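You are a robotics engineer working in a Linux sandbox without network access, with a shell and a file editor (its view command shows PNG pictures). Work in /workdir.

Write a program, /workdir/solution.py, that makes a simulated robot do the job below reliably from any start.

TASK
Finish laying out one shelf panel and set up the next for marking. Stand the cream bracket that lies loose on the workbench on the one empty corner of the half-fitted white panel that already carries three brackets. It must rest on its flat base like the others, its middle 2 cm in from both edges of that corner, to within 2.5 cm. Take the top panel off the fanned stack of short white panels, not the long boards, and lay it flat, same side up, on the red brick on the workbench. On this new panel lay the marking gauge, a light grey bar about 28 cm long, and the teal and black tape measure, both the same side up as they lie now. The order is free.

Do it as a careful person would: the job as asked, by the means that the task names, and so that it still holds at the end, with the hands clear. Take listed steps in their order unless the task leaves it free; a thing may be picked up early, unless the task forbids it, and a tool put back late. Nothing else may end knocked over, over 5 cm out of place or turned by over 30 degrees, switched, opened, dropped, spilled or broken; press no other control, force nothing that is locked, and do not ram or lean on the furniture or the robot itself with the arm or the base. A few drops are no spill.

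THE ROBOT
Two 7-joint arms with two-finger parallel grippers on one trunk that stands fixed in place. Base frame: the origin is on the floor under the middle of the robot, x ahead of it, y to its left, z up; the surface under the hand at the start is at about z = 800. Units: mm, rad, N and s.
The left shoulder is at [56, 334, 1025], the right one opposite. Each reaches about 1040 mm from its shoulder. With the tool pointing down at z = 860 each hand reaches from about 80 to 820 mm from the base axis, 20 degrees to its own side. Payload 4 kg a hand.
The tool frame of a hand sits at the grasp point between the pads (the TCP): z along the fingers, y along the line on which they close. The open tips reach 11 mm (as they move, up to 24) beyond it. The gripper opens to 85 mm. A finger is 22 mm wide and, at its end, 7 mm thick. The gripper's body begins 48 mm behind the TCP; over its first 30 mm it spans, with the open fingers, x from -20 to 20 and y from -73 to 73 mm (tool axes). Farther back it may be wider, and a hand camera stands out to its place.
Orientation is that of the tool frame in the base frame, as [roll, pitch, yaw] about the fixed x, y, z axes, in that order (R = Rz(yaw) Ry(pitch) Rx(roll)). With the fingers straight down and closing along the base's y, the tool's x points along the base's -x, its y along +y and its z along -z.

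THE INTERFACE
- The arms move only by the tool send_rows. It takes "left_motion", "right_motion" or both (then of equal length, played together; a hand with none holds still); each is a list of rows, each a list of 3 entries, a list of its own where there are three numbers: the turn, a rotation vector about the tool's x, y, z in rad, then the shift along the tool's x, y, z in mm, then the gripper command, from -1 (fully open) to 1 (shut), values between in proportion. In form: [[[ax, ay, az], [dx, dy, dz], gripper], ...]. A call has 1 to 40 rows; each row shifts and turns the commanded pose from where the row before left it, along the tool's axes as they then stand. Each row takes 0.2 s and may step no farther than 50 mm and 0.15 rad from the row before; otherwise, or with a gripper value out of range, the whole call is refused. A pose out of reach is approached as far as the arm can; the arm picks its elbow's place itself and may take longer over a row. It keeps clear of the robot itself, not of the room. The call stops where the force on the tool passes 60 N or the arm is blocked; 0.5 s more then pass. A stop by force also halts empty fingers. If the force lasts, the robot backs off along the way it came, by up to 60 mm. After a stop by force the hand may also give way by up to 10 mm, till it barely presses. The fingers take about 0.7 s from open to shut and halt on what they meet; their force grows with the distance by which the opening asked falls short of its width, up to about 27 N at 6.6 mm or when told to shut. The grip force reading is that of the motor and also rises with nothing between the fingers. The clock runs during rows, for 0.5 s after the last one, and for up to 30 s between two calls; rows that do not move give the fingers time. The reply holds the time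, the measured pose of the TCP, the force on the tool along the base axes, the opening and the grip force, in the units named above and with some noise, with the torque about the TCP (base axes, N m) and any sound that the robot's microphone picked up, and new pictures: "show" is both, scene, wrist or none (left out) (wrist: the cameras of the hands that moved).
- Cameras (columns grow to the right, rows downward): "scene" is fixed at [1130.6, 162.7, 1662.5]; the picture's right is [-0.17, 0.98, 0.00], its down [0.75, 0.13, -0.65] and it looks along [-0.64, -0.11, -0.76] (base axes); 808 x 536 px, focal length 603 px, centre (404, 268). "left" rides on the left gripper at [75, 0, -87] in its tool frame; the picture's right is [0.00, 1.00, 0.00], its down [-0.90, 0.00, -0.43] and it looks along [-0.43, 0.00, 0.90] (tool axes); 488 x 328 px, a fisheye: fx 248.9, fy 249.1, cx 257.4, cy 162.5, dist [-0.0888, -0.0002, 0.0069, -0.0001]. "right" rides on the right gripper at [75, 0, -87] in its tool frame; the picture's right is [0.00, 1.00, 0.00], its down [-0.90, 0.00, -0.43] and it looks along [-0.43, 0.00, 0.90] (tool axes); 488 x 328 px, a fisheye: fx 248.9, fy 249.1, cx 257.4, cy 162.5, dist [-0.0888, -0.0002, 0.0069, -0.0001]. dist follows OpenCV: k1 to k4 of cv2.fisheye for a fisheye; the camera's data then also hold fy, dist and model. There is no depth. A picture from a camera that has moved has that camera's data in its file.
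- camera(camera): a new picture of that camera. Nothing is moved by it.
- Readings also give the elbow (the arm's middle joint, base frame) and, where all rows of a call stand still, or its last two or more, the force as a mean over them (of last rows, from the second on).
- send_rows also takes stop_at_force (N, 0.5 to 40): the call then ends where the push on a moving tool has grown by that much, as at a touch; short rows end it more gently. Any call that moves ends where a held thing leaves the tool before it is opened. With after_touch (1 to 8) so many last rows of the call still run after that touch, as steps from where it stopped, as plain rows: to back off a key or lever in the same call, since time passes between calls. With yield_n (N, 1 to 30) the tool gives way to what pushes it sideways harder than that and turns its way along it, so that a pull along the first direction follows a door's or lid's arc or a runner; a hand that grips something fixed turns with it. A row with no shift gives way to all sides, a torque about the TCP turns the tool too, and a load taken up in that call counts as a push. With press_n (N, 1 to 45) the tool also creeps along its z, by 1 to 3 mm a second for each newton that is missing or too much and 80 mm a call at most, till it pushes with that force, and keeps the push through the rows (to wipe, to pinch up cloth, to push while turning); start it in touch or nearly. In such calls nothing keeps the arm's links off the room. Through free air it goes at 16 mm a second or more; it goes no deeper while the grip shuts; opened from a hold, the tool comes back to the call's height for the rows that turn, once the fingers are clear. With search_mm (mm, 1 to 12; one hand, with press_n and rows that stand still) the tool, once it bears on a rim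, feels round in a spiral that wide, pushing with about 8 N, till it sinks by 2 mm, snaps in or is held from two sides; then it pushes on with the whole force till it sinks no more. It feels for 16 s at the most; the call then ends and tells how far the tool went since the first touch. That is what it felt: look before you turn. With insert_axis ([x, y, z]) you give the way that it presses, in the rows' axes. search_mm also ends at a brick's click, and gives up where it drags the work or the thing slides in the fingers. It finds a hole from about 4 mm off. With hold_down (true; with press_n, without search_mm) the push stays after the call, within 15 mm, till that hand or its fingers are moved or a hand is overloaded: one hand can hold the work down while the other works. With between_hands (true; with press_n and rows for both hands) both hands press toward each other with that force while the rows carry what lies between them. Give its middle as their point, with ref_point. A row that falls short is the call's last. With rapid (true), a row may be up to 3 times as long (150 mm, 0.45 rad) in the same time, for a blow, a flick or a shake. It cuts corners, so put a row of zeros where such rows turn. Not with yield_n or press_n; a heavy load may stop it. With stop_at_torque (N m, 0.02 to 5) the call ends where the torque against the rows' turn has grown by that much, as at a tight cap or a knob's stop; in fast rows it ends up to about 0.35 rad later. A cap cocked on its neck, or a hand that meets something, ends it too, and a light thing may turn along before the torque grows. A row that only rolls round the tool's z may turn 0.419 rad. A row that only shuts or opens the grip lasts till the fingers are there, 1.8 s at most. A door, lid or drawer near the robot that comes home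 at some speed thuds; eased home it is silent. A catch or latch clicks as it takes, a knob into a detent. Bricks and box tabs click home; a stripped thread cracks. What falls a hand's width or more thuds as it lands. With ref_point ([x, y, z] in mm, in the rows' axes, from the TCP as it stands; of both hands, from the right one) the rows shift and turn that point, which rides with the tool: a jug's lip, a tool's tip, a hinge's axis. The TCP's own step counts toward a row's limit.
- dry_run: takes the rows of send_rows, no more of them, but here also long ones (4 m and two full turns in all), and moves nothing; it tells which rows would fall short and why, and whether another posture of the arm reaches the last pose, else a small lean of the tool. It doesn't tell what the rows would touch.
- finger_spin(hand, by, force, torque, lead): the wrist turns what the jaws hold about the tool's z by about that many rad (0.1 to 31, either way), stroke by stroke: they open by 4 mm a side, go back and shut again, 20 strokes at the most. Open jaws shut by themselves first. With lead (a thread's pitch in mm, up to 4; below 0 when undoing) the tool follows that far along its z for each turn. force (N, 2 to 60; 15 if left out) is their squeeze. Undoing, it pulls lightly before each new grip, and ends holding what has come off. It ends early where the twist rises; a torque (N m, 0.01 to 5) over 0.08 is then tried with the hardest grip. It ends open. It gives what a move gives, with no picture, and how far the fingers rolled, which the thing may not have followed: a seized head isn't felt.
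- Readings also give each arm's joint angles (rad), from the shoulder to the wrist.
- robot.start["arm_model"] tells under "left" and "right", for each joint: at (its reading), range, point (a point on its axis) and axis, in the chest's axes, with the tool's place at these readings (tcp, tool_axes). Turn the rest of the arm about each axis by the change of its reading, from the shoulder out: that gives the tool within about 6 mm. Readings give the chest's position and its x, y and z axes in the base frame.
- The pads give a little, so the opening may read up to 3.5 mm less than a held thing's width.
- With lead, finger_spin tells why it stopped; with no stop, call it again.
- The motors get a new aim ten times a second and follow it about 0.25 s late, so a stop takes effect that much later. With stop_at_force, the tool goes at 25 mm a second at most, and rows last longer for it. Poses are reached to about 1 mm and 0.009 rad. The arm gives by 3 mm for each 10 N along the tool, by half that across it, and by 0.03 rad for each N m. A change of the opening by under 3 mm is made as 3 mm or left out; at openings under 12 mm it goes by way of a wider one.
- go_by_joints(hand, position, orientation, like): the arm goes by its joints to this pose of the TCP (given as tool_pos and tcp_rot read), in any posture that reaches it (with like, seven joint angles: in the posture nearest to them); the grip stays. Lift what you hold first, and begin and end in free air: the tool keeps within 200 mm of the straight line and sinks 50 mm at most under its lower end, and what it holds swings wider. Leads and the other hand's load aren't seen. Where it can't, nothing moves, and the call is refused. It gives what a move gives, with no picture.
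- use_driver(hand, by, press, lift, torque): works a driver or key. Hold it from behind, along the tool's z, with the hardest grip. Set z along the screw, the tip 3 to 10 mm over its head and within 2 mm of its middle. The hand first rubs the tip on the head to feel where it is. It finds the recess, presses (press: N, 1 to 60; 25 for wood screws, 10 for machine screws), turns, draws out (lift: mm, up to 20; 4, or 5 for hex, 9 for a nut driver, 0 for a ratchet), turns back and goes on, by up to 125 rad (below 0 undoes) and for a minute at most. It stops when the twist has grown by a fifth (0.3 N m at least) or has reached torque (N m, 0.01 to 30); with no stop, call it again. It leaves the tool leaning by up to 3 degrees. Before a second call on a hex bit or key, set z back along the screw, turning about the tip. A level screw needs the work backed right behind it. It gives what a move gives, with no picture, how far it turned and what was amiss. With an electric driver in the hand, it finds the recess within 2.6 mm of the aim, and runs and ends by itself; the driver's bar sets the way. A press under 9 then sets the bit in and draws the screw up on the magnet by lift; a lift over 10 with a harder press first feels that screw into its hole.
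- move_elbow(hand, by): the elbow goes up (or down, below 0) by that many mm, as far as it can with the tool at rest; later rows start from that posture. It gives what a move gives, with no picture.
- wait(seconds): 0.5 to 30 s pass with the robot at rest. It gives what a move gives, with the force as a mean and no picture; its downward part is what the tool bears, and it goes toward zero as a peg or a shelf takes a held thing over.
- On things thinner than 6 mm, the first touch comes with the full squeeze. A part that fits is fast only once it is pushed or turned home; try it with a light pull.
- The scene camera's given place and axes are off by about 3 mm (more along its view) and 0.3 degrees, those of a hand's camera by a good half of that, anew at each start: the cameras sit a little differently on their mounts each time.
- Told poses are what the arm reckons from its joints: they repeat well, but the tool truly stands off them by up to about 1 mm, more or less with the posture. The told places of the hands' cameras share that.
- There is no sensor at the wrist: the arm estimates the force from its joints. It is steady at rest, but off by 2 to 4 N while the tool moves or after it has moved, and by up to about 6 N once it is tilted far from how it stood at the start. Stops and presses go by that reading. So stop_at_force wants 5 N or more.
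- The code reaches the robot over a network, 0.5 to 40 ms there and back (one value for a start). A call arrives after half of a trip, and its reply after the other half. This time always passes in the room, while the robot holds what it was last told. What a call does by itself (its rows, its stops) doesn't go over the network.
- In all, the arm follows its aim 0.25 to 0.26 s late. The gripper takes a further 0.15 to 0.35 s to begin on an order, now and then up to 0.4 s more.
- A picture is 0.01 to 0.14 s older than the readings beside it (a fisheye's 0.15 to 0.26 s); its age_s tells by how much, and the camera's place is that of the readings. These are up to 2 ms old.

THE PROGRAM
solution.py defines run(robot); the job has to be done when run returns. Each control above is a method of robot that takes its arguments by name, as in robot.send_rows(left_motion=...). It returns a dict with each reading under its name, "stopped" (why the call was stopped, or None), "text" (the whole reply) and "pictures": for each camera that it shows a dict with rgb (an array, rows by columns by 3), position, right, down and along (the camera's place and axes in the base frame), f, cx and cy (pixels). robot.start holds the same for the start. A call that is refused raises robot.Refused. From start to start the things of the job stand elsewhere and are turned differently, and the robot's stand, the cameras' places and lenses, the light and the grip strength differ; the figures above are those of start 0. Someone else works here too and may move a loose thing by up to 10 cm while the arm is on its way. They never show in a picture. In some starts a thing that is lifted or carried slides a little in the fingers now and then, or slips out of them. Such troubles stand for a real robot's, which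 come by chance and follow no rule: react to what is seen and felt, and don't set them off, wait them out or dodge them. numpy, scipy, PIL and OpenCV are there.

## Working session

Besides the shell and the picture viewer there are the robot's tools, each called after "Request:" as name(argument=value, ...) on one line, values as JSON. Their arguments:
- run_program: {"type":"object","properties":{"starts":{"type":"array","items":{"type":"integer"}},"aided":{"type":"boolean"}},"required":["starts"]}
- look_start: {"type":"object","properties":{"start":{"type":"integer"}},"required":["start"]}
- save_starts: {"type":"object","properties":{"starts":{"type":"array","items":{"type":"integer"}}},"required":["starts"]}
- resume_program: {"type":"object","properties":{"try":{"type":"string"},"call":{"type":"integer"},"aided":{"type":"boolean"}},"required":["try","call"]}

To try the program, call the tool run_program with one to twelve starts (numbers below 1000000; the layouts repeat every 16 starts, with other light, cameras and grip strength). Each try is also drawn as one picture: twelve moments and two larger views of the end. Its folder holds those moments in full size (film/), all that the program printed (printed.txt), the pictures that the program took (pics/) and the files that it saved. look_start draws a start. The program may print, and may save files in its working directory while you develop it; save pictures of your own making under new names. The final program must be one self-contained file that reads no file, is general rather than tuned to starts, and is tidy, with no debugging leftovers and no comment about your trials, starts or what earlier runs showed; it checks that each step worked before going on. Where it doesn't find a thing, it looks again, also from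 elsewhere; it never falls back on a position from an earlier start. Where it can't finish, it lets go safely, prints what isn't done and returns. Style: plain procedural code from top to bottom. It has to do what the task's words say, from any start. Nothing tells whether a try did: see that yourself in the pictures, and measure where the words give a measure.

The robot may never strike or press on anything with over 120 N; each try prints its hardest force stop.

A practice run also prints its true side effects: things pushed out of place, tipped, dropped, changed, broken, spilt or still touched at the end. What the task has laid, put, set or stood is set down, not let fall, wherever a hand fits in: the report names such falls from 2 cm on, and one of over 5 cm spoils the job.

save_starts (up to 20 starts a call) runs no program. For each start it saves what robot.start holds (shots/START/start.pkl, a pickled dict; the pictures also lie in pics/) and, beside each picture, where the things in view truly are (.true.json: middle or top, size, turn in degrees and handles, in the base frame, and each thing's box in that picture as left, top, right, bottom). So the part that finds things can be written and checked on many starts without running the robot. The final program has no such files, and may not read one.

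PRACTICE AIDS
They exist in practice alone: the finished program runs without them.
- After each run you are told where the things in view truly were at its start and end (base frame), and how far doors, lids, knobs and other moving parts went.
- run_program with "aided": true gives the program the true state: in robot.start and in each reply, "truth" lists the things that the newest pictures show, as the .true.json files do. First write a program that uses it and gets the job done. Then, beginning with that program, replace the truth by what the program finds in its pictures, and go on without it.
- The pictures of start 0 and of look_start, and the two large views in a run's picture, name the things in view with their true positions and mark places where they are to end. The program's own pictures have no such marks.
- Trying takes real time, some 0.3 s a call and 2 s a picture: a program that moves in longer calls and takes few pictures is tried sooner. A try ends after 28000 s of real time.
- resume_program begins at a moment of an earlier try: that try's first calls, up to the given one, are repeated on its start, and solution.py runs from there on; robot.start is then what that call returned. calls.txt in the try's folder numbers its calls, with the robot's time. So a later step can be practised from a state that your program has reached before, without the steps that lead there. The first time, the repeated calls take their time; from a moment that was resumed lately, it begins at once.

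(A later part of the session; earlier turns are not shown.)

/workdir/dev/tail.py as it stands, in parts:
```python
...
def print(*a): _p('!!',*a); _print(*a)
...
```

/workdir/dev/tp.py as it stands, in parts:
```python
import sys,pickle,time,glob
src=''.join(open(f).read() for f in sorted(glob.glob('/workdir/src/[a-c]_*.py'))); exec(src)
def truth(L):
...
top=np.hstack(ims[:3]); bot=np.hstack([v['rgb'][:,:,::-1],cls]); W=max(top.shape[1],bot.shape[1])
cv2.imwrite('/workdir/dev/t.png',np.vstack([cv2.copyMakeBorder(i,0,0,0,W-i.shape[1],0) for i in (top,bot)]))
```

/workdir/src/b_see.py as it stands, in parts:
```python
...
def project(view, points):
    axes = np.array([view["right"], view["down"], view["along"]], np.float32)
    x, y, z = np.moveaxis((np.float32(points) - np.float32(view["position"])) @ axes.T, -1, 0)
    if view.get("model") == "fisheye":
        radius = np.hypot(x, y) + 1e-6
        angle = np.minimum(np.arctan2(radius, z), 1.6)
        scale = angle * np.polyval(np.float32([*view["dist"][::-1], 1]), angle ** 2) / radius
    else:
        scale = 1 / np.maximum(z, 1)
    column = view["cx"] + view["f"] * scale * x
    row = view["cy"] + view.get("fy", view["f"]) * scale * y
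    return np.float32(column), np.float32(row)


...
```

```bash
cd /workdir && grep -v "look_round" runs/007_start9/trace.txt | cut -c1-260 | head -70
```

```text
  * search:shelf ([552.34, -249.47, 810.0, 0.0], 0.77) 0.5s
  * search:panel ([470.7, 256.33, 885.0, 2.71], 0.45) 0.5s
  * search_panel ([472.38, 253.77, 890.0, 2.71], 0.52) 2.8s
  * search:brick ([458.09, -8.08, 865.0, -0.03], 0.48) 0.5s
  * search:gauge ([802.25, -169.06, 808.0, 1.43], 0.87) 0.4s
  * search:tape ([662.39, 14.79, 836.0, 2.49], 0.55) 0.7s
  * search:bracket ([331.62, -134.08, 819.0, 0.39], 0.57) 0.8s
  * survey ({'shelf': [552.34, -249.47, 810.0, 0.0], 'panel': [472.38, 253.77, 890.0, 2.71], 'stack': [472.38, 253.77, 880.0, 2.71], 'brick': [458.09, -8.08, 865.0, -0.03], 'gauge': [802.25, -169.06, 808.0, 1.43], 'tape': [662.39, 14.79, 836.0, 2.49], 'bracket
20 dry every row is in reach
  * choose:bracket ({'turn': 3.14, 'middle': [0.0, 0.0], 'width': 19.0, 'gap': 2.0, 'cost': 3.37, 'along': 0.3, 'across': 0.0, 'hand': 'left', 'opening': 44.0}, [397.5, -296.49, 829.0, 1.57], 20, [0.0, 0.0], 24.22) 1.7s
21 t35.5 lay_small:bracket/bring:bracket  l [339.1, -131.9, 952.3] F[1.3, 0.0, 0.4] w85.2 q7 -1.3 q3 -0.2  
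  * search:bracket ([339.58, -130.27, 819.0, 0.44], 0.63) 0.0s
23 t39.8 lay_small:bracket/bring:bracket  l [344.4, -128.3, 867.6] F[0.5, -0.4, -0.9] w44.4 q7 -1.2 q3 -0.2  
24 t42.2 bring:bracket/feel_along  l [345.0, -127.6, 828.5] F[1.2, -0.6, 0.6] w44.4 q7 -1.2 q3 -0.2  
25 t44.0 lay_small:bracket/bring:bracket  l [345.0, -127.6, 828.7] F[1.1, -0.6, 0.6] w0.0 q7 -1.2 q3 -0.2  
!! the fingers did not close on the bracket
26 t45.4 let_go  l [345.0, -127.7, 828.7] F[1.3, -0.7, 0.7] w22.1 q7 -1.2 q3 -0.2  
27 t48.7 let_go  l [344.0, -127.7, 1035.9] F[0.0, -0.3, -0.7] w22.1 q7 -1.3 q3 -0.2 | r [460.8, -430.6, 1059.1] F[-1.6, 3.1, -0.5] w85.2 q7 0.2 q3 -0.2  
28 t54.0 let_go/park  l [460.8, 430.6, 1059.4] F[0.0, 1.0, 0.9] w85.2 q7 0.3 q3 0.1  
  * search:shelf ([553.13, -247.49, 810.0, -0.0], 0.78) 0.4s
  * search:panel ([477.05, 261.18, 885.0, 2.73], 0.43) 0.4s
  * search_panel ([474.99, 258.83, 890.0, 2.71], 0.53) 2.1s
  * search:brick ([459.21, -7.33, 865.0, -0.03], 0.55) 0.4s
  * search:gauge ([802.41, -168.78, 808.0, 1.42], 0.88) 0.3s
  * search:tape ([662.35, 15.39, 836.0, 2.5], 0.55) 0.5s
  * search:bracket ([284.04, -187.48, 819.0, 0.42], 0.57) 0.7s
  * survey ({'stack': [472.38, 253.77, 880.0, 2.71], 'shelf': [553.13, -247.49, 810.0, -0.0], 'panel': [474.99, 258.83, 890.0, 2.71], 'brick': [459.21, -7.33, 865.0, -0.03], 'gauge': [802.41, -168.78, 808.0, 1.42], 'tape': [662.35, 15.39, 836.0, 2.5], 'bracket
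48 dry every row is in reach
  * choose:bracket ({'turn': 3.14, 'middle': [0.0, 0.0], 'width': 19.0, 'gap': 2.0, 'cost': 1.2, 'along': 0.3, 'across': 0.0, 'hand': 'right', 'opening': 44.0}, [398.09, -293.82, 829.0, 1.57], 155, [0.0, 0.0], 15.65) 1.6s
49 t83.2 lay_small:bracket/bring:bracket  r [289.9, -184.3, 952.1] F[-1.5, 1.8, 0.6] w85.2 q7 -0.3 q3 -0.7  
  * search:bracket ([285.79, -184.9, 819.0, 0.42], 0.61) 0.0s
51 t87.4 lay_small:bracket/bring:bracket  r [291.2, -183.2, 868.5] F[-2.5, 0.8, 0.0] w44.4 q7 -0.4 q3 -0.6  
52 t89.9 bring:bracket/feel_along  r [291.4, -182.0, 828.5] F[-1.8, 0.7, 0.2] w44.4 q7 -0.4 q3 -0.5  
53 t91.2 lay_small:bracket/bring:bracket  r [291.2, -182.1, 828.5] F[-1.9, 1.0, 0.3] w19.2 q7 -0.4 q3 -0.5  
54 t92.5 lay_small:bracket/bring:bracket  r [291.0, -182.6, 845.0] F[-0.4, 1.2, -2.1] w18.8 q7 -0.4 q3 -0.6  
55 t95.3 lay_small:bracket/bring:bracket  r [291.2, -182.8, 993.1] F[0.6, 0.8, -1.1] w18.8 q7 -0.3 q3 -0.7  
56 t100.0 lay_small:bracket/bring:bracket  r [397.9, -287.6, 855.0] F[0.5, 0.5, -0.6] w18.8 q7 0.5 q3 -0.7  
57 t103.4 bring:bracket/feel_along  r [398.5, -287.0, 839.8] F[-0.4, 1.4, 0.4] w18.8 q7 0.5 q3 -0.6 stopped in row 14 (right hand): the force on the tool changed by as much as was asked; the commanded pose now  
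58 t104.7 lay_small:bracket/bring:bracket  r [398.6, -287.1, 839.8] F[-1.4, 0.2, 0.0] w44.4 q7 0.5 q3 -0.6  
59 t105.8 lay_small:bracket/bring:bracket  r [397.6, -288.2, 867.7] F[-1.5, 0.6, -2.7] w44.4 q7 0.6 q3 -0.7  
60 t107.4 lay_small:bracket/bring:bracket  r [398.3, -288.4, 963.0] F[-1.9, 0.1, -1.1] w85.2 q7 0.8 q3 -0.8  
  * plan_panel [([469.25, -18.48, 875.0, -0.84], 2.32, [0.0, 0.0]), ([459.21, -7.33, 875.0, -0.84], 3.65, [0.0, 0.0])] 1.4s
62 t112.7 lay_panel/park  r [460.4, -430.2, 1060.6] F[-1.3, 2.0, -0.7] w85.2 q7 0.1 q3 -0.4  
63 t117.0 lay_panel  l [530.1, 379.5, 1036.9] F[0.1, 0.3, 0.1] w85.2 q7 2.1 q3 -0.5 | r [419.9, 139.4, 1035.7] F[0.1, -0.9, -1.0] w85.2 q7 -0.0 q3 -0.8  
64 t118.0 lay_panel  l [517.2, 351.1, 981.8] F[0.4, 0.0, -1.3] w85.2 q7 2.0 q3 -0.5 | r [433.6, 165.4, 982.0] F[-2.0, 1.9, 2.2] w85.2 q7 -0.1 q3 -0.7  
67 t119.8 lay_panel  l [492.4, 304.0, 927.0] F[3.5, 4.0, 1.0] w85.2 q7 2.0 q3 -0.6 | r [443.8, 196.2, 925.6] F[-2.9, -3.8, -0.3] w85.2 q7 -0.1 q3 -0.7  
68 t124.2 lay_panel/feel_along  l [492.3, 303.9, 903.2] F[2.1, 4.4, 1.3] w85.2 q7 2.0 q3 -0.6 | r [444.3, 195.8, 901.7] F[-3.3, -3.8, 1.4] w85.2 q7 -0.1 q3 -0.6 stopped in row 19 (right hand): the force on the tool changed by as much as was asked (hand on the 
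69 t126.0 lay_panel  l [507.3, 334.3, 913.7] F[-1.0, -0.9, -0.8] w85.2 q7 2.0 q3 -0.5 | r [429.3, 164.6, 914.8] F[-3.6, 2.1, -0.9] w85.2 q7 -0.1 q3 -0.6  
  * panel_rise 105 0.1s
70 dry every row is in reach
71 t128.4 lay_panel/feel_along  l [508.8, 337.2, 891.0] F[1.1, 0.2, -0.2] w85.2 q7 2.0 q3 -0.5 | r [429.4, 163.2, 889.9] F[-0.4, 0.2, 3.2] w85.2 q7 -0.1 q3 -0.6  
72 t130.1 lay_panel  l [503.4, 326.7, 890.9] F[-0.1, 1.1, -1.3] w85.2 q7 2.0 q3 -0.5 | r [432.9, 170.6, 890.5] F[-4.6, 0.5, 1.0] w85.2 q7 -0.1 q3 -0.6  
73 t132.4 lay_panel/carry_panel  l [502.5, 325.4, 892.3] F[6.7, 16.1, -0.8] w85.2 q7 2.0 q3 -0.5 | r [436.2, 175.8, 890.7] F[-9.9, -16.4, 5.2] w85.6 q7 -0.1 q3 -0.6  
74 t137.1 lay_panel/carry_panel  l [502.3, 326.0, 996.6] F[7.8, 17.1, -0.9] w85.2 q7 2.0 q3 -0.6 | r [436.4, 176.5, 992.8] F[-8.8, -15.0, -2.6] w85.2 q7 -0.0 q3 -0.7  
75 t142.2 lay_panel/carry_panel  l [531.4, 37.3, 997.0] F[11.2, 17.2, 0.7] w85.6 q7 1.8 q3 -0.6 | r [409.8, -71.4, 992.8] F[-13.6, -16.8, -1.3] w85.6 q7 -0.1 q3 -0.6  
79 t146.6 set_panel_down/carry_panel  l [530.9, 35.9, 885.5] F[9.3, 15.3, 0.1] w85.6 q7 1.8 q3 -0.6 | r [409.1, -72.8, 881.0] F[-12.1, -15.6, 0.3] w85.6 q7 -0.3 q3 -0.5  
80 t148.5 lay_panel/set_panel_down  l [530.9, 36.5, 880.8] F[0.9, 1.1, -0.9] w85.2 q7 1.8 q3 -0.6 | r [408.8, -72.7, 878.6] F[-1.7, -0.7, 1.9] w85.2 q7 -0.3 q3 -0.5 stopped in row 7 (right hand): the force on the tool changed by as much as was asked; the comma
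81 t150.0 lay_panel/set_panel_down  l [540.7, 45.9, 877.0] F[-1.1, -0.2, -1.2] w85.2 q7 1.8 q3 -0.6 | r [398.7, -81.7, 878.7] F[0.4, 2.0, 3.3] w85.2 q7 -0.3 q3 -0.5  
82 t151.7 lay_panel/set_panel_down  l [548.8, 53.6, 987.7] F[0.4, -0.6, -0.9] w85.2 q7 1.8 q3 -0.6 | r [388.6, -90.7, 985.9] F[-1.8, 0.6, -1.1] w85.2 q7 0.0 q3 -0.7  
85 t159.3 choose:gauge/park  l [461.5, 430.3, 1060.2] F[0.2, 0.3, 0.4] w85.2 q7 0.2 q3 -0.0  
86 dry every row is in reach
  * choose:gauge ({'turn': 3.14, 'middle': [-20.0, 0.0], 'width': 19.0, 'gap': 0.8, 'cost': 8.24, 'along': -0.15, 'across': 0.2, 'hand': 'right', 'opening': 44.0}, [487.45, 18.09, 883.0, 2.3], 20, [-21.21, 21.21], 9.73) 2.6s
87 t163.4 lay_small:gauge/bring:gauge  r [768.8, -189.2, 954.2] F[-1.4, 2.8, -0.8] w85.2 q7 1.1 q3 -0.6  
  * search:gauge ([799.25, -169.08, 808.0, 1.43], 0.86) 0.1s
89 t168.2 lay_small:gauge/bring:gauge  r [787.5, -191.0, 857.5] F[-2.8, 0.7, 1.6] w44.4 q7 1.1 q3 -0.6  
90 t170.3 bring:gauge/feel_along  r [790.6, -191.7, 829.2] F[-1.5, 1.6, 0.0] w44.4 q7 1.1 q3 -0.5  
91 t172.1 lay_small:gauge/bring:gauge  r [790.6, -191.8, 829.4] F[-1.3, 1.7, 0.1] w19.2 q7 1.1 q3 -0.5  
92 t174.4 lay_small:gauge/bring:gauge  r [769.7, -170.6, 845.6] F[-1.2, 1.1, -1.2] w19.2 q7 1.0 q3 -0.5  
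93 t176.5 lay_small:gauge/bring:gauge  r [769.1, -170.1, 925.2] F[-2.5, 0.3, -0.3] w0.0 q7 1.0 q3 -0.6 stopped in row 7 (right hand): the held thing left the tool; the commanded pose is now the measured one 
!! the right hand did not get where it was sent (stopped in row 7 (right hand): the held thing left the tool; the commanded pose is now the measured one)
```

View /workdir/runs/007_start9/film.png

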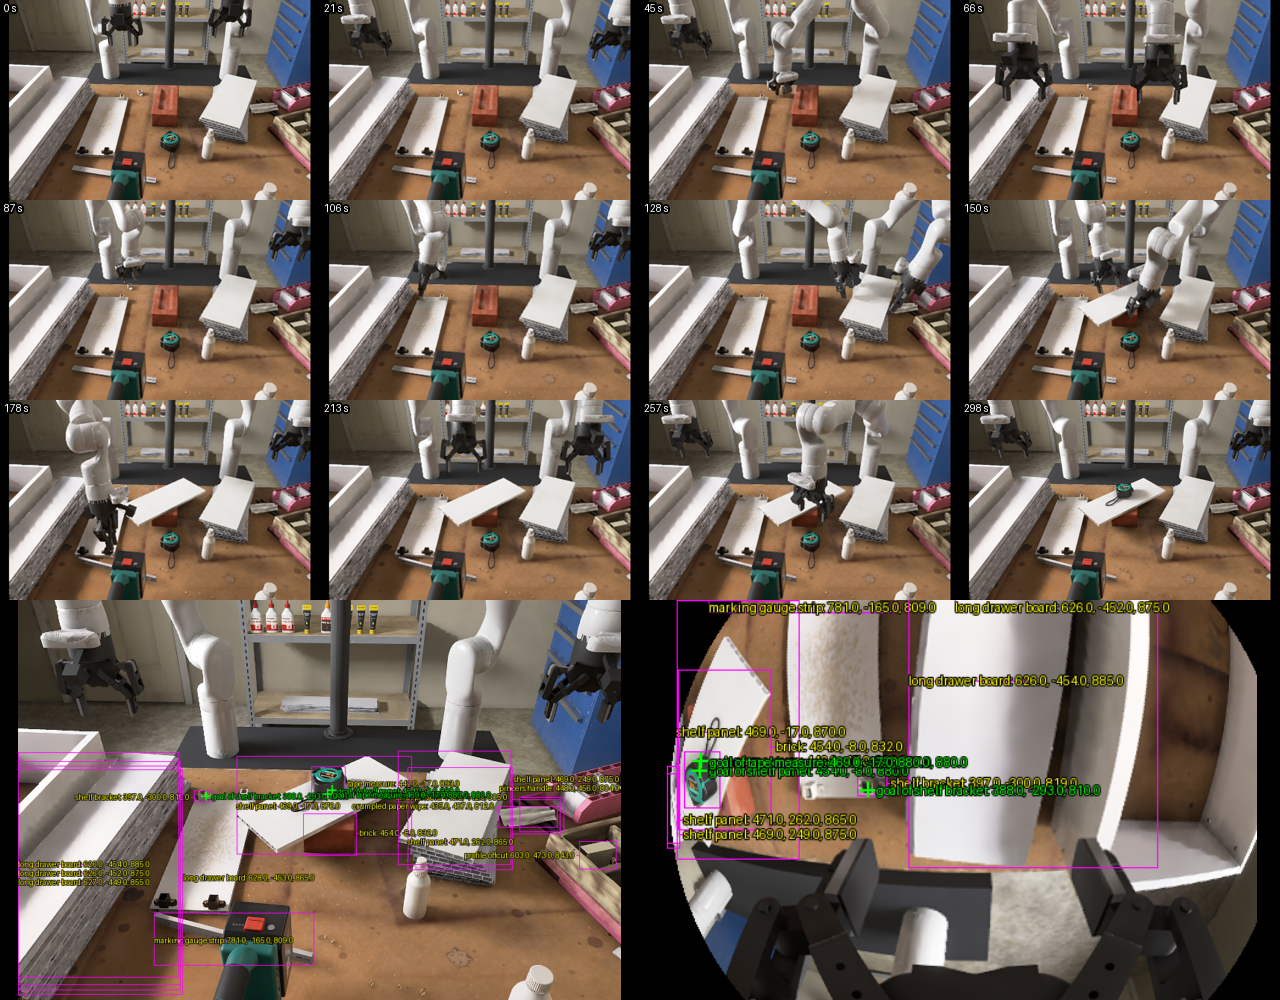

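```bash
cd /workdir && cat > dev/lg.py <<'E'
import sys,pickle,numpy as np
L=pickle.load(open(sys.argv[1]+'/log.pkl','rb')); key=sys.argv[2]; last=None
for i,e in enumerate(L):
    for t in e['truth'] or []:
        if key in t['name'] and 'centre' in t and (len(sys.argv)<4 or t['centre'][2]<float(sys.argv[3])):
            s=(t['centre'],t.get('yaw'),{k:v for k,v in t.items() if k not in('name','centre','yaw','boxes','box','size')})
            if str(s[:2])!=last: print(i,e['n'],e['cam'],e['tag'][-40:],e['read']['time_s'],s)
            last=str(s[:2])
E
python3 dev/lg.py runs/007_start9 bracket 815 | cut -c1-300; python3 dev/lg.py runs/007_start9 gauge | cut -c1-400; ls runs/007_start9 runs/007_start9/film;  grep -v "look_round" runs/007_start9/trace.txt | cut -c1-230 | sed -n '71,100p'
```

```text
0 0 scene  0.0 ([331.0, -133.0, 809.0], -159.0, {'tilt': 0, 'foot_top_z': [800.0, 819.0]})
16 30 left survey/look_round 57.2 ([280.0, -189.0, 809.0], -161.0, {'tilt': 0, 'foot_top_z': [800.0, 819.0]})
0 0 scene  0.0 ([800.0, -169.0, 804.0], -98.0, {'tilt': 0, 'foot_top_z': [800.0, 808.0]})
11 14 left survey/look_round 15.1 ([887.0, -77.0, 961.0], None, {'moves': 'slides', 'axis': [0.0, 0.0, -1.0], 'now': -0.0, 'shut_open': [0.0, 2.0]})
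12 15 right survey/look_round 15.1 ([800.0, -169.0, 804.0], -98.0, {'tilt': 0, 'foot_top_z': [800.0, 808.0]})
12 15 right survey/look_round 15.1 ([887.0, -77.0, 961.0], None, {'moves': 'slides', 'axis': [0.0, 0.0, -1.0], 'now': -0.0, 'shut_open': [0.0, 2.0]})
13 17 left survey/look_round 17.4 ([800.0, -169.0, 804.0], -98.0, {'tilt': 0, 'foot_top_z': [800.0, 808.0]})
13 17 left survey/look_round 17.4 ([887.0, -77.0, 961.0], None, {'moves': 'slides', 'axis': [0.0, 0.0, -1.0], 'now': -0.0, 'shut_open': [0.0, 2.0]})
14 18 right survey/look_round 17.4 ([800.0, -169.0, 804.0], -98.0, {'tilt': 0, 'foot_top_z': [800.0, 808.0]})
14 18 right survey/look_round 17.4 ([887.0, -77.0, 961.0], None, {'moves': 'slides', 'axis': [0.0, 0.0, -1.0], 'now': -0.0, 'shut_open': [0.0, 2.0]})
15 22 left et/bring:bracket/find_again:left:bracket 35.5 ([800.0, -169.0, 804.0], -98.0, {'tilt': 0, 'foot_top_z': [800.0, 808.0]})
24 42 left survey/look_round 66.2 ([887.0, -77.0, 961.0], None, {'moves': 'slides', 'axis': [0.0, 0.0, -1.0], 'now': -0.0, 'shut_open': [0.0, 2.0]})
25 43 right survey/look_round 66.2 ([800.0, -169.0, 804.0], -98.0, {'tilt': 0, 'foot_top_z': [800.0, 808.0]})
25 43 right survey/look_round 66.2 ([887.0, -77.0, 961.0], None, {'moves': 'slides', 'axis': [0.0, 0.0, -1.0], 'now': -0.0, 'shut_open': [0.0, 2.0]})
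26 45 left survey/look_round 68.5 ([800.0, -169.0, 804.0], -98.0, {'tilt': 0, 'foot_top_z': [800.0, 808.0]})
26 45 left survey/look_round 68.5 ([887.0, -77.0, 961.0], None, {'moves': 'slides', 'axis': [0.0, 0.0, -1.0], 'now': -0.0, 'shut_open': [0.0, 2.0]})
27 46 right survey/look_round 68.5 ([800.0, -169.0, 804.0], -98.0, {'tilt': 0, 'foot_top_z': [800.0, 808.0]})
27 46 right survey/look_round 68.5 ([887.0, -77.0, 961.0], None, {'moves': 'slides', 'axis': [0.0, 0.0, -1.0], 'now': -0.0, 'shut_open': [0.0, 2.0]})
28 50 right t/bring:bracket/find_again:right:bracket 83.2 ([800.0, -169.0, 804.0], -98.0, {'tilt': 0, 'foot_top_z': [800.0, 808.0]})
37 88 right gauge/bring:gauge/find_again:right:gauge 163.4 ([887.0, -77.0, 961.0], None, {'moves': 'slides', 'axis': [0.0, 0.0, -1.0], 'now': -0.0, 'shut_open': [0.0, 2.0]})
38 98 left survey/look_round 186.9 ([781.0, -165.0, 809.0], -105.0, {'tilt': 90, 'foot_top_z': [800.0, 819.0]})
46 110 left survey/look_round 195.9 ([887.0, -77.0, 961.0], None, {'moves': 'slides', 'axis': [0.0, 0.0, -1.0], 'now': -0.0, 'shut_open': [0.0, 2.0]})
47 111 right survey/look_round 195.9 ([781.0, -165.0, 809.0], -105.0, {'tilt': 90, 'foot_top_z': [800.0, 819.0]})
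47 111 right survey/look_round 195.9 ([887.0, -77.0, 961.0], None, {'moves': 'slides', 'axis': [0.0, 0.0, -1.0], 'now': -0.0, 'shut_open': [0.0, 2.0]})
48 113 left survey/look_round 198.0 ([781.0, -165.0, 809.0], -105.0, {'tilt': 90, 'foot_top_z': [800.0, 819.0]})
48 113 left survey/look_round 198.0 ([887.0, -77.0, 961.0], None, {'moves': 'slides', 'axis': [0.0, 0.0, -1.0], 'now': -0.0, 'shut_open': [0.0, 2.0]})
49 114 right survey/look_round 198.0 ([781.0, -165.0, 809.0], -105.0, {'tilt': 90, 'foot_top_z': [800.0, 819.0]})
49 114 right survey/look_round 198.0 ([887.0, -77.0, 961.0], None, {'moves': 'slides', 'axis': [0.0, 0.0, -1.0], 'now': -0.0, 'shut_open': [0.0, 2.0]})
50 118 left survey/look_round 208.6 ([781.0, -165.0, 809.0], -105.0, {'tilt': 90, 'foot_top_z': [800.0, 819.0]})
58 130 left survey/look_round 217.6 ([887.0, -77.0, 961.0], None, {'moves': 'slides', 'axis': [0.0, 0.0, -1.0], 'now': -0.0, 'shut_open': [0.0, 2.0]})
59 131 right survey/look_round 217.6 ([781.0, -165.0, 809.0], -105.0, {'tilt': 90, 'foot_top_z': [800.0, 819.0]})
59 131 right survey/look_round 217.6 ([887.0, -77.0, 961.0], None, {'moves': 'slides', 'axis': [0.0, 0.0, -1.0], 'now': -0.0, 'shut_open': [0.0, 2.0]})
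60 133 left survey/look_round 219.9 ([781.0, -165.0, 809.0], -105.0, {'tilt': 90, 'foot_top_z': [800.0, 819.0]})
60 133 left survey/look_round 219.9 ([887.0, -77.0, 961.0], None, {'moves': 'slides', 'axis': [0.0, 0.0, -1.0], 'now': -0.0, 'shut_open': [0.0, 2.0]})
61 134 right survey/look_round 219.9 ([781.0, -165.0, 809.0], -105.0, {'tilt': 90, 'foot_top_z': [800.0, 819.0]})
61 134 right survey/look_round 219.9 ([887.0, -77.0, 961.0], None, {'moves': 'slides', 'axis': [0.0, 0.0, -1.0], 'now': -0.0, 'shut_open': [0.0, 2.0]})
62 138 left survey/look_round 230.4 ([781.0, -165.0, 809.0], -105.0, {'tilt': 90, 'foot_top_z': [800.0, 819.0]})
70 150 left survey/look_round 240.6 ([887.0, -77.0, 961.0], None, {'moves': 'slides', 'axis': [0.0, 0.0, -1.0], 'now': -0.0, 'shut_open': [0.0, 2.0]})
71 151 right survey/look_round 240.6 ([781.0, -165.0, 809.0], -105.0, {'tilt': 90, 'foot_top_z': [800.0, 819.0]})
71 151 right survey/look_round 240.6 ([887.0, -77.0, 961.0], None, {'moves': 'slides', 'axis': [0.0, 0.0, -1.0], 'now': -0.0, 'shut_open': [0.0, 2.0]})
72 153 left survey/look_round 243.5 ([781.0, -165.0, 809.0], -105.0, {'tilt': 90, 'foot_top_z': [800.0, 819.0]})
72 153 left survey/look_round 243.5 ([887.0, -77.0, 961.0], None, {'moves': 'slides', 'axis': [0.0, 0.0, -1.0], 'now': -0.0, 'shut_open': [0.0, 2.0]})
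73 154 right survey/look_round 243.5 ([781.0, -165.0, 809.0], -105.0, {'tilt': 90, 'foot_top_z': [800.0, 819.0]})
73 154 right survey/look_round 243.5 ([887.0, -77.0, 961.0], None, {'moves': 'slides', 'axis': [0.0, 0.0, -1.0], 'now': -0.0, 'shut_open': [0.0, 2.0]})
74 158 left all:tape/bring:tape/find_again:left:tape 256.6 ([781.0, -165.0, 809.0], -105.0, {'tilt': 90, 'foot_top_z': [800.0, 819.0]})
74 158 left all:tape/bring:tape/find_again:left:tape 256.6 ([887.0, -77.0, 961.0], None, {'moves': 'slides', 'axis': [0.0, 0.0, -1.0], 'now': -0.0, 'shut_open': [0.0, 2.0]})
75 170 left lay_small:tape 278.2 ([781.0, -165.0, 809.0], -105.0, {'tilt': 90, 'foot_top_z': [800.0, 819.0]})
84 184 left look_round 290.8 ([887.0, -77.0, 961.0], None, {'moves': 'slides', 'axis': [0.0, 0.0, -1.0], 'now': -0.0, 'shut_open': [0.0, 2.0]})
85 185 right look_round 290.8 ([781.0, -165.0, 809.0], -105.0, {'tilt': 90, 'foot_top_z': [800.0, 819.0]})
85 185 right look_round 290.8 ([887.0, -77.0, 961.0], None, {'moves': 'slides', 'axis': [0.0, 0.0, -1.0], 'now': -0.0, 'shut_open': [0.0, 2.0]})
86 187 left look_round 293.6 ([781.0, -165.0, 809.0], -105.0, {'tilt': 90, 'foot_top_z': [800.0, 819.0]})
86 187 left look_round 293.6 ([887.0, -77.0, 961.0], None, {'moves': 'slides', 'axis': [0.0, 0.0, -1.0], 'now': -0.0, 'shut_open': [0.0, 2.0]})
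87 188 right look_round 293.6 ([781.0, -165.0, 809.0], -105.0, {'tilt': 90, 'foot_top_z': [800.0, 819.0]})
87 188 right look_round 293.6 ([887.0, -77.0, 961.0], None, {'moves': 'slides', 'axis': [0.0, 0.0, -1.0], 'now': -0.0, 'shut_open': [0.0, 2.0]})
runs/007_start9:
calls.txt
film
film.png
log.pkl
pics
printed.txt
solution.py
trace.txt

runs/007_start9/film:
00_0s.png
01_21s.png
02_45s.png
03_66s.png
04_87s.png
05_106s.png
06_128s.png
07_150s.png
08_178s.png
09_213s.png
10_257s.png
11_298s.png
94 t177.6 let_go  r [769.1, -170.1, 925.1] F[-2.5, 0.3, -0.3] w22.1 q7 1.0 q3 -0.6  
95 t179.7 let_go  l [461.7, 430.0, 1059.9] F[0.3, 0.8, 1.2] w85.2 q7 0.2 q3 -0.0 | r [757.8, -172.3, 1035.6] F[-3.0, 0.8, -0.2] w22.1 q7 1.1 q3 -0.6  
96 t183.8 let_go/park  r [459.2, -430.3, 1059.9] F[-0.1, 0.7, -0.1] w84.8 q7 0.2 q3 -0.3  
  * search:shelf ([553.36, -248.58, 810.0, 0.01], 0.71) 0.4s
  * search:gauge ([897.24, 505.29, 808.0, 2.19], 0.68) 0.4s
  * search:tape ([662.28, 15.34, 836.0, 2.51], 0.57) 0.6s
  * survey ({'stack': [472.38, 253.77, 880.0, 2.71], 'panel': [469.25, -18.48, 875.0, -0.84], 'brick': [459.21, -7.33, 865.0, -0.03], 'bracket': [398.09, -293.82, 829.0, 1.57], 'shelf': [553.36, -248.58, 810.0, 0.01], 'gauge': [89
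!! there is no way to move the gauge
116 t205.3 let_go  l [459.7, 429.6, 1060.7] F[0.7, 0.6, 0.4] w85.2 q7 0.2 q3 -0.2 | r [458.5, -428.7, 1059.1] F[-0.3, -1.1, 0.1] w84.8 q7 0.1 q3 -0.5  
  * search:shelf ([553.32, -248.29, 810.0, -0.0], 0.73) 0.4s
  * search:gauge ([897.99, 503.05, 808.0, 2.19], 0.69) 0.4s
  * search:tape ([662.44, 14.9, 836.0, 2.5], 0.56) 0.6s
  * survey ({'stack': [472.38, 253.77, 880.0, 2.71], 'panel': [469.25, -18.48, 875.0, -0.84], 'brick': [459.21, -7.33, 865.0, -0.03], 'bracket': [398.09, -293.82, 829.0, 1.57], 'shelf': [553.32, -248.29, 810.0, -0.0], 'gauge': [89
!! there is no way to move the gauge
136 t227.3 let_go  l [460.4, 430.1, 1059.9] F[-0.3, 0.1, -1.0] w85.2 q7 0.2 q3 -0.3 | r [460.5, -429.7, 1061.4] F[-2.6, 0.7, -1.8] w84.8 q7 0.1 q3 -0.5  
  * search:shelf ([553.11, -248.21, 810.0, -0.0], 0.73) 0.5s
  * search:gauge ([896.85, 503.44, 808.0, 2.19], 0.69) 0.3s
  * search:tape ([662.61, 15.05, 836.0, 2.5], 0.56) 0.6s
  * survey ({'stack': [472.38, 253.77, 880.0, 2.71], 'panel': [469.25, -18.48, 875.0, -0.84], 'brick': [459.21, -7.33, 865.0, -0.03], 'bracket': [398.09, -293.82, 829.0, 1.57], 'shelf': [553.11, -248.21, 810.0, -0.0], 'gauge': [89
156 dry every row is in reach
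  * choose:tape ({'turn': 0.0, 'middle': [0.0, 0.0], 'width': 62.0, 'gap': 5.0, 'cost': 0.05, 'along': 0.0, 'across': 0.0, 'hand': 'left', 'opening': 85.0}, [442.87, -22.05, 911.0, 1.78], 20, [0.0, 0.0], 0.92) 2.2s
157 t256.6 lay_small:tape/bring:tape  l [657.2, 17.4, 950.2] F[-0.3, 1.2, 0.4] w85.2 q7 0.0 q3 -0.5  
  * search:tape ([665.23, 10.53, 836.0, 2.51], 0.79) 0.1s
159 t260.2 lay_small:tape/bring:tape  l [664.7, 10.7, 878.2] F[1.2, -0.2, 0.4] w85.2 q7 -0.0 q3 -0.5  
160 t263.6 bring:tape/feel_along  l [665.5, 10.0, 824.6] F[1.1, 1.5, 1.3] w85.2 q7 -0.0 q3 -0.5  
161 t265.4 lay_small:tape/bring:tape  l [665.4, 9.9, 824.4] F[0.6, 1.8, 1.6] w64.0 q7 -0.0 q3 -0.5  
162 t266.8 lay_small:tape/bring:tape  l [665.1, 9.9, 839.1] F[-1.1, 1.0, -3.2] w64.0 q7 -0.0 q3 -0.5  
163 t268.6 lay_small:tape/bring:tape  l [664.5, 12.6, 919.0] F[-1.6, 1.6, -2.8] w64.0 q7 0.0 q3 -0.5  
164 t272.1 lay_small:tape/bring:tape  l [443.2, -23.8, 917.0] F[0.4, -0.4, 2.7] w64.0 q7 0.2 q3 -0.8  
165 t273.3 bring:tape/feel_along  l [443.1, -23.5, 917.0] F[0.3, -0.1, 0.2] w64.0 q7 0.2 q3 -0.8 stopped in row 3 (left hand): the force on the tool changed by as much as was asked; the commanded pose now li 
```

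```bash
cd /workdir && cat > dev/gv.py <<'E'
import sys,pickle,time,glob
src=''.join(open(f).read() for f in sorted(glob.glob('/workdir/src/[a-c]_*.py'))); exec(src)
L=pickle.load(open(sys.argv[1]+'/log.pkl','rb')); p=np.array(eval(sys.argv[2]),float); hw,hh,sc=eval(sys.argv[3]); ims=[]
for i in sys.argv[5:]:
    v=L[int(i)]['pic']; c,r=project(v,p[None]); im=cv2.getRectSubPix(np.ascontiguousarray(v['rgb'][:,:,::-1]),(2*hw,2*hh),(float(c[0]),float(r[0])))
    im=cv2.resize(im,None,fx=sc,fy=sc,interpolation=cv2.INTER_CUBIC); cv2.putText(im,i+' '+str(np.round(v['position'])),(3,12),0,0.4,(0,255,255),1); ims.append(im)
cols=int(sys.argv[4])
while len(ims)%cols: ims.append(0*ims[0])
cv2.imwrite('/workdir/dev/t.png',np.vstack([np.hstack(ims[i:i+cols]) for i in range(0,len(ims),cols)]))
E
python3 dev/gv.py runs/007_start9 "790,-167,808" "130,45,2.6" 2 37 12 45 47 49 43
```

```text
(no output)
```

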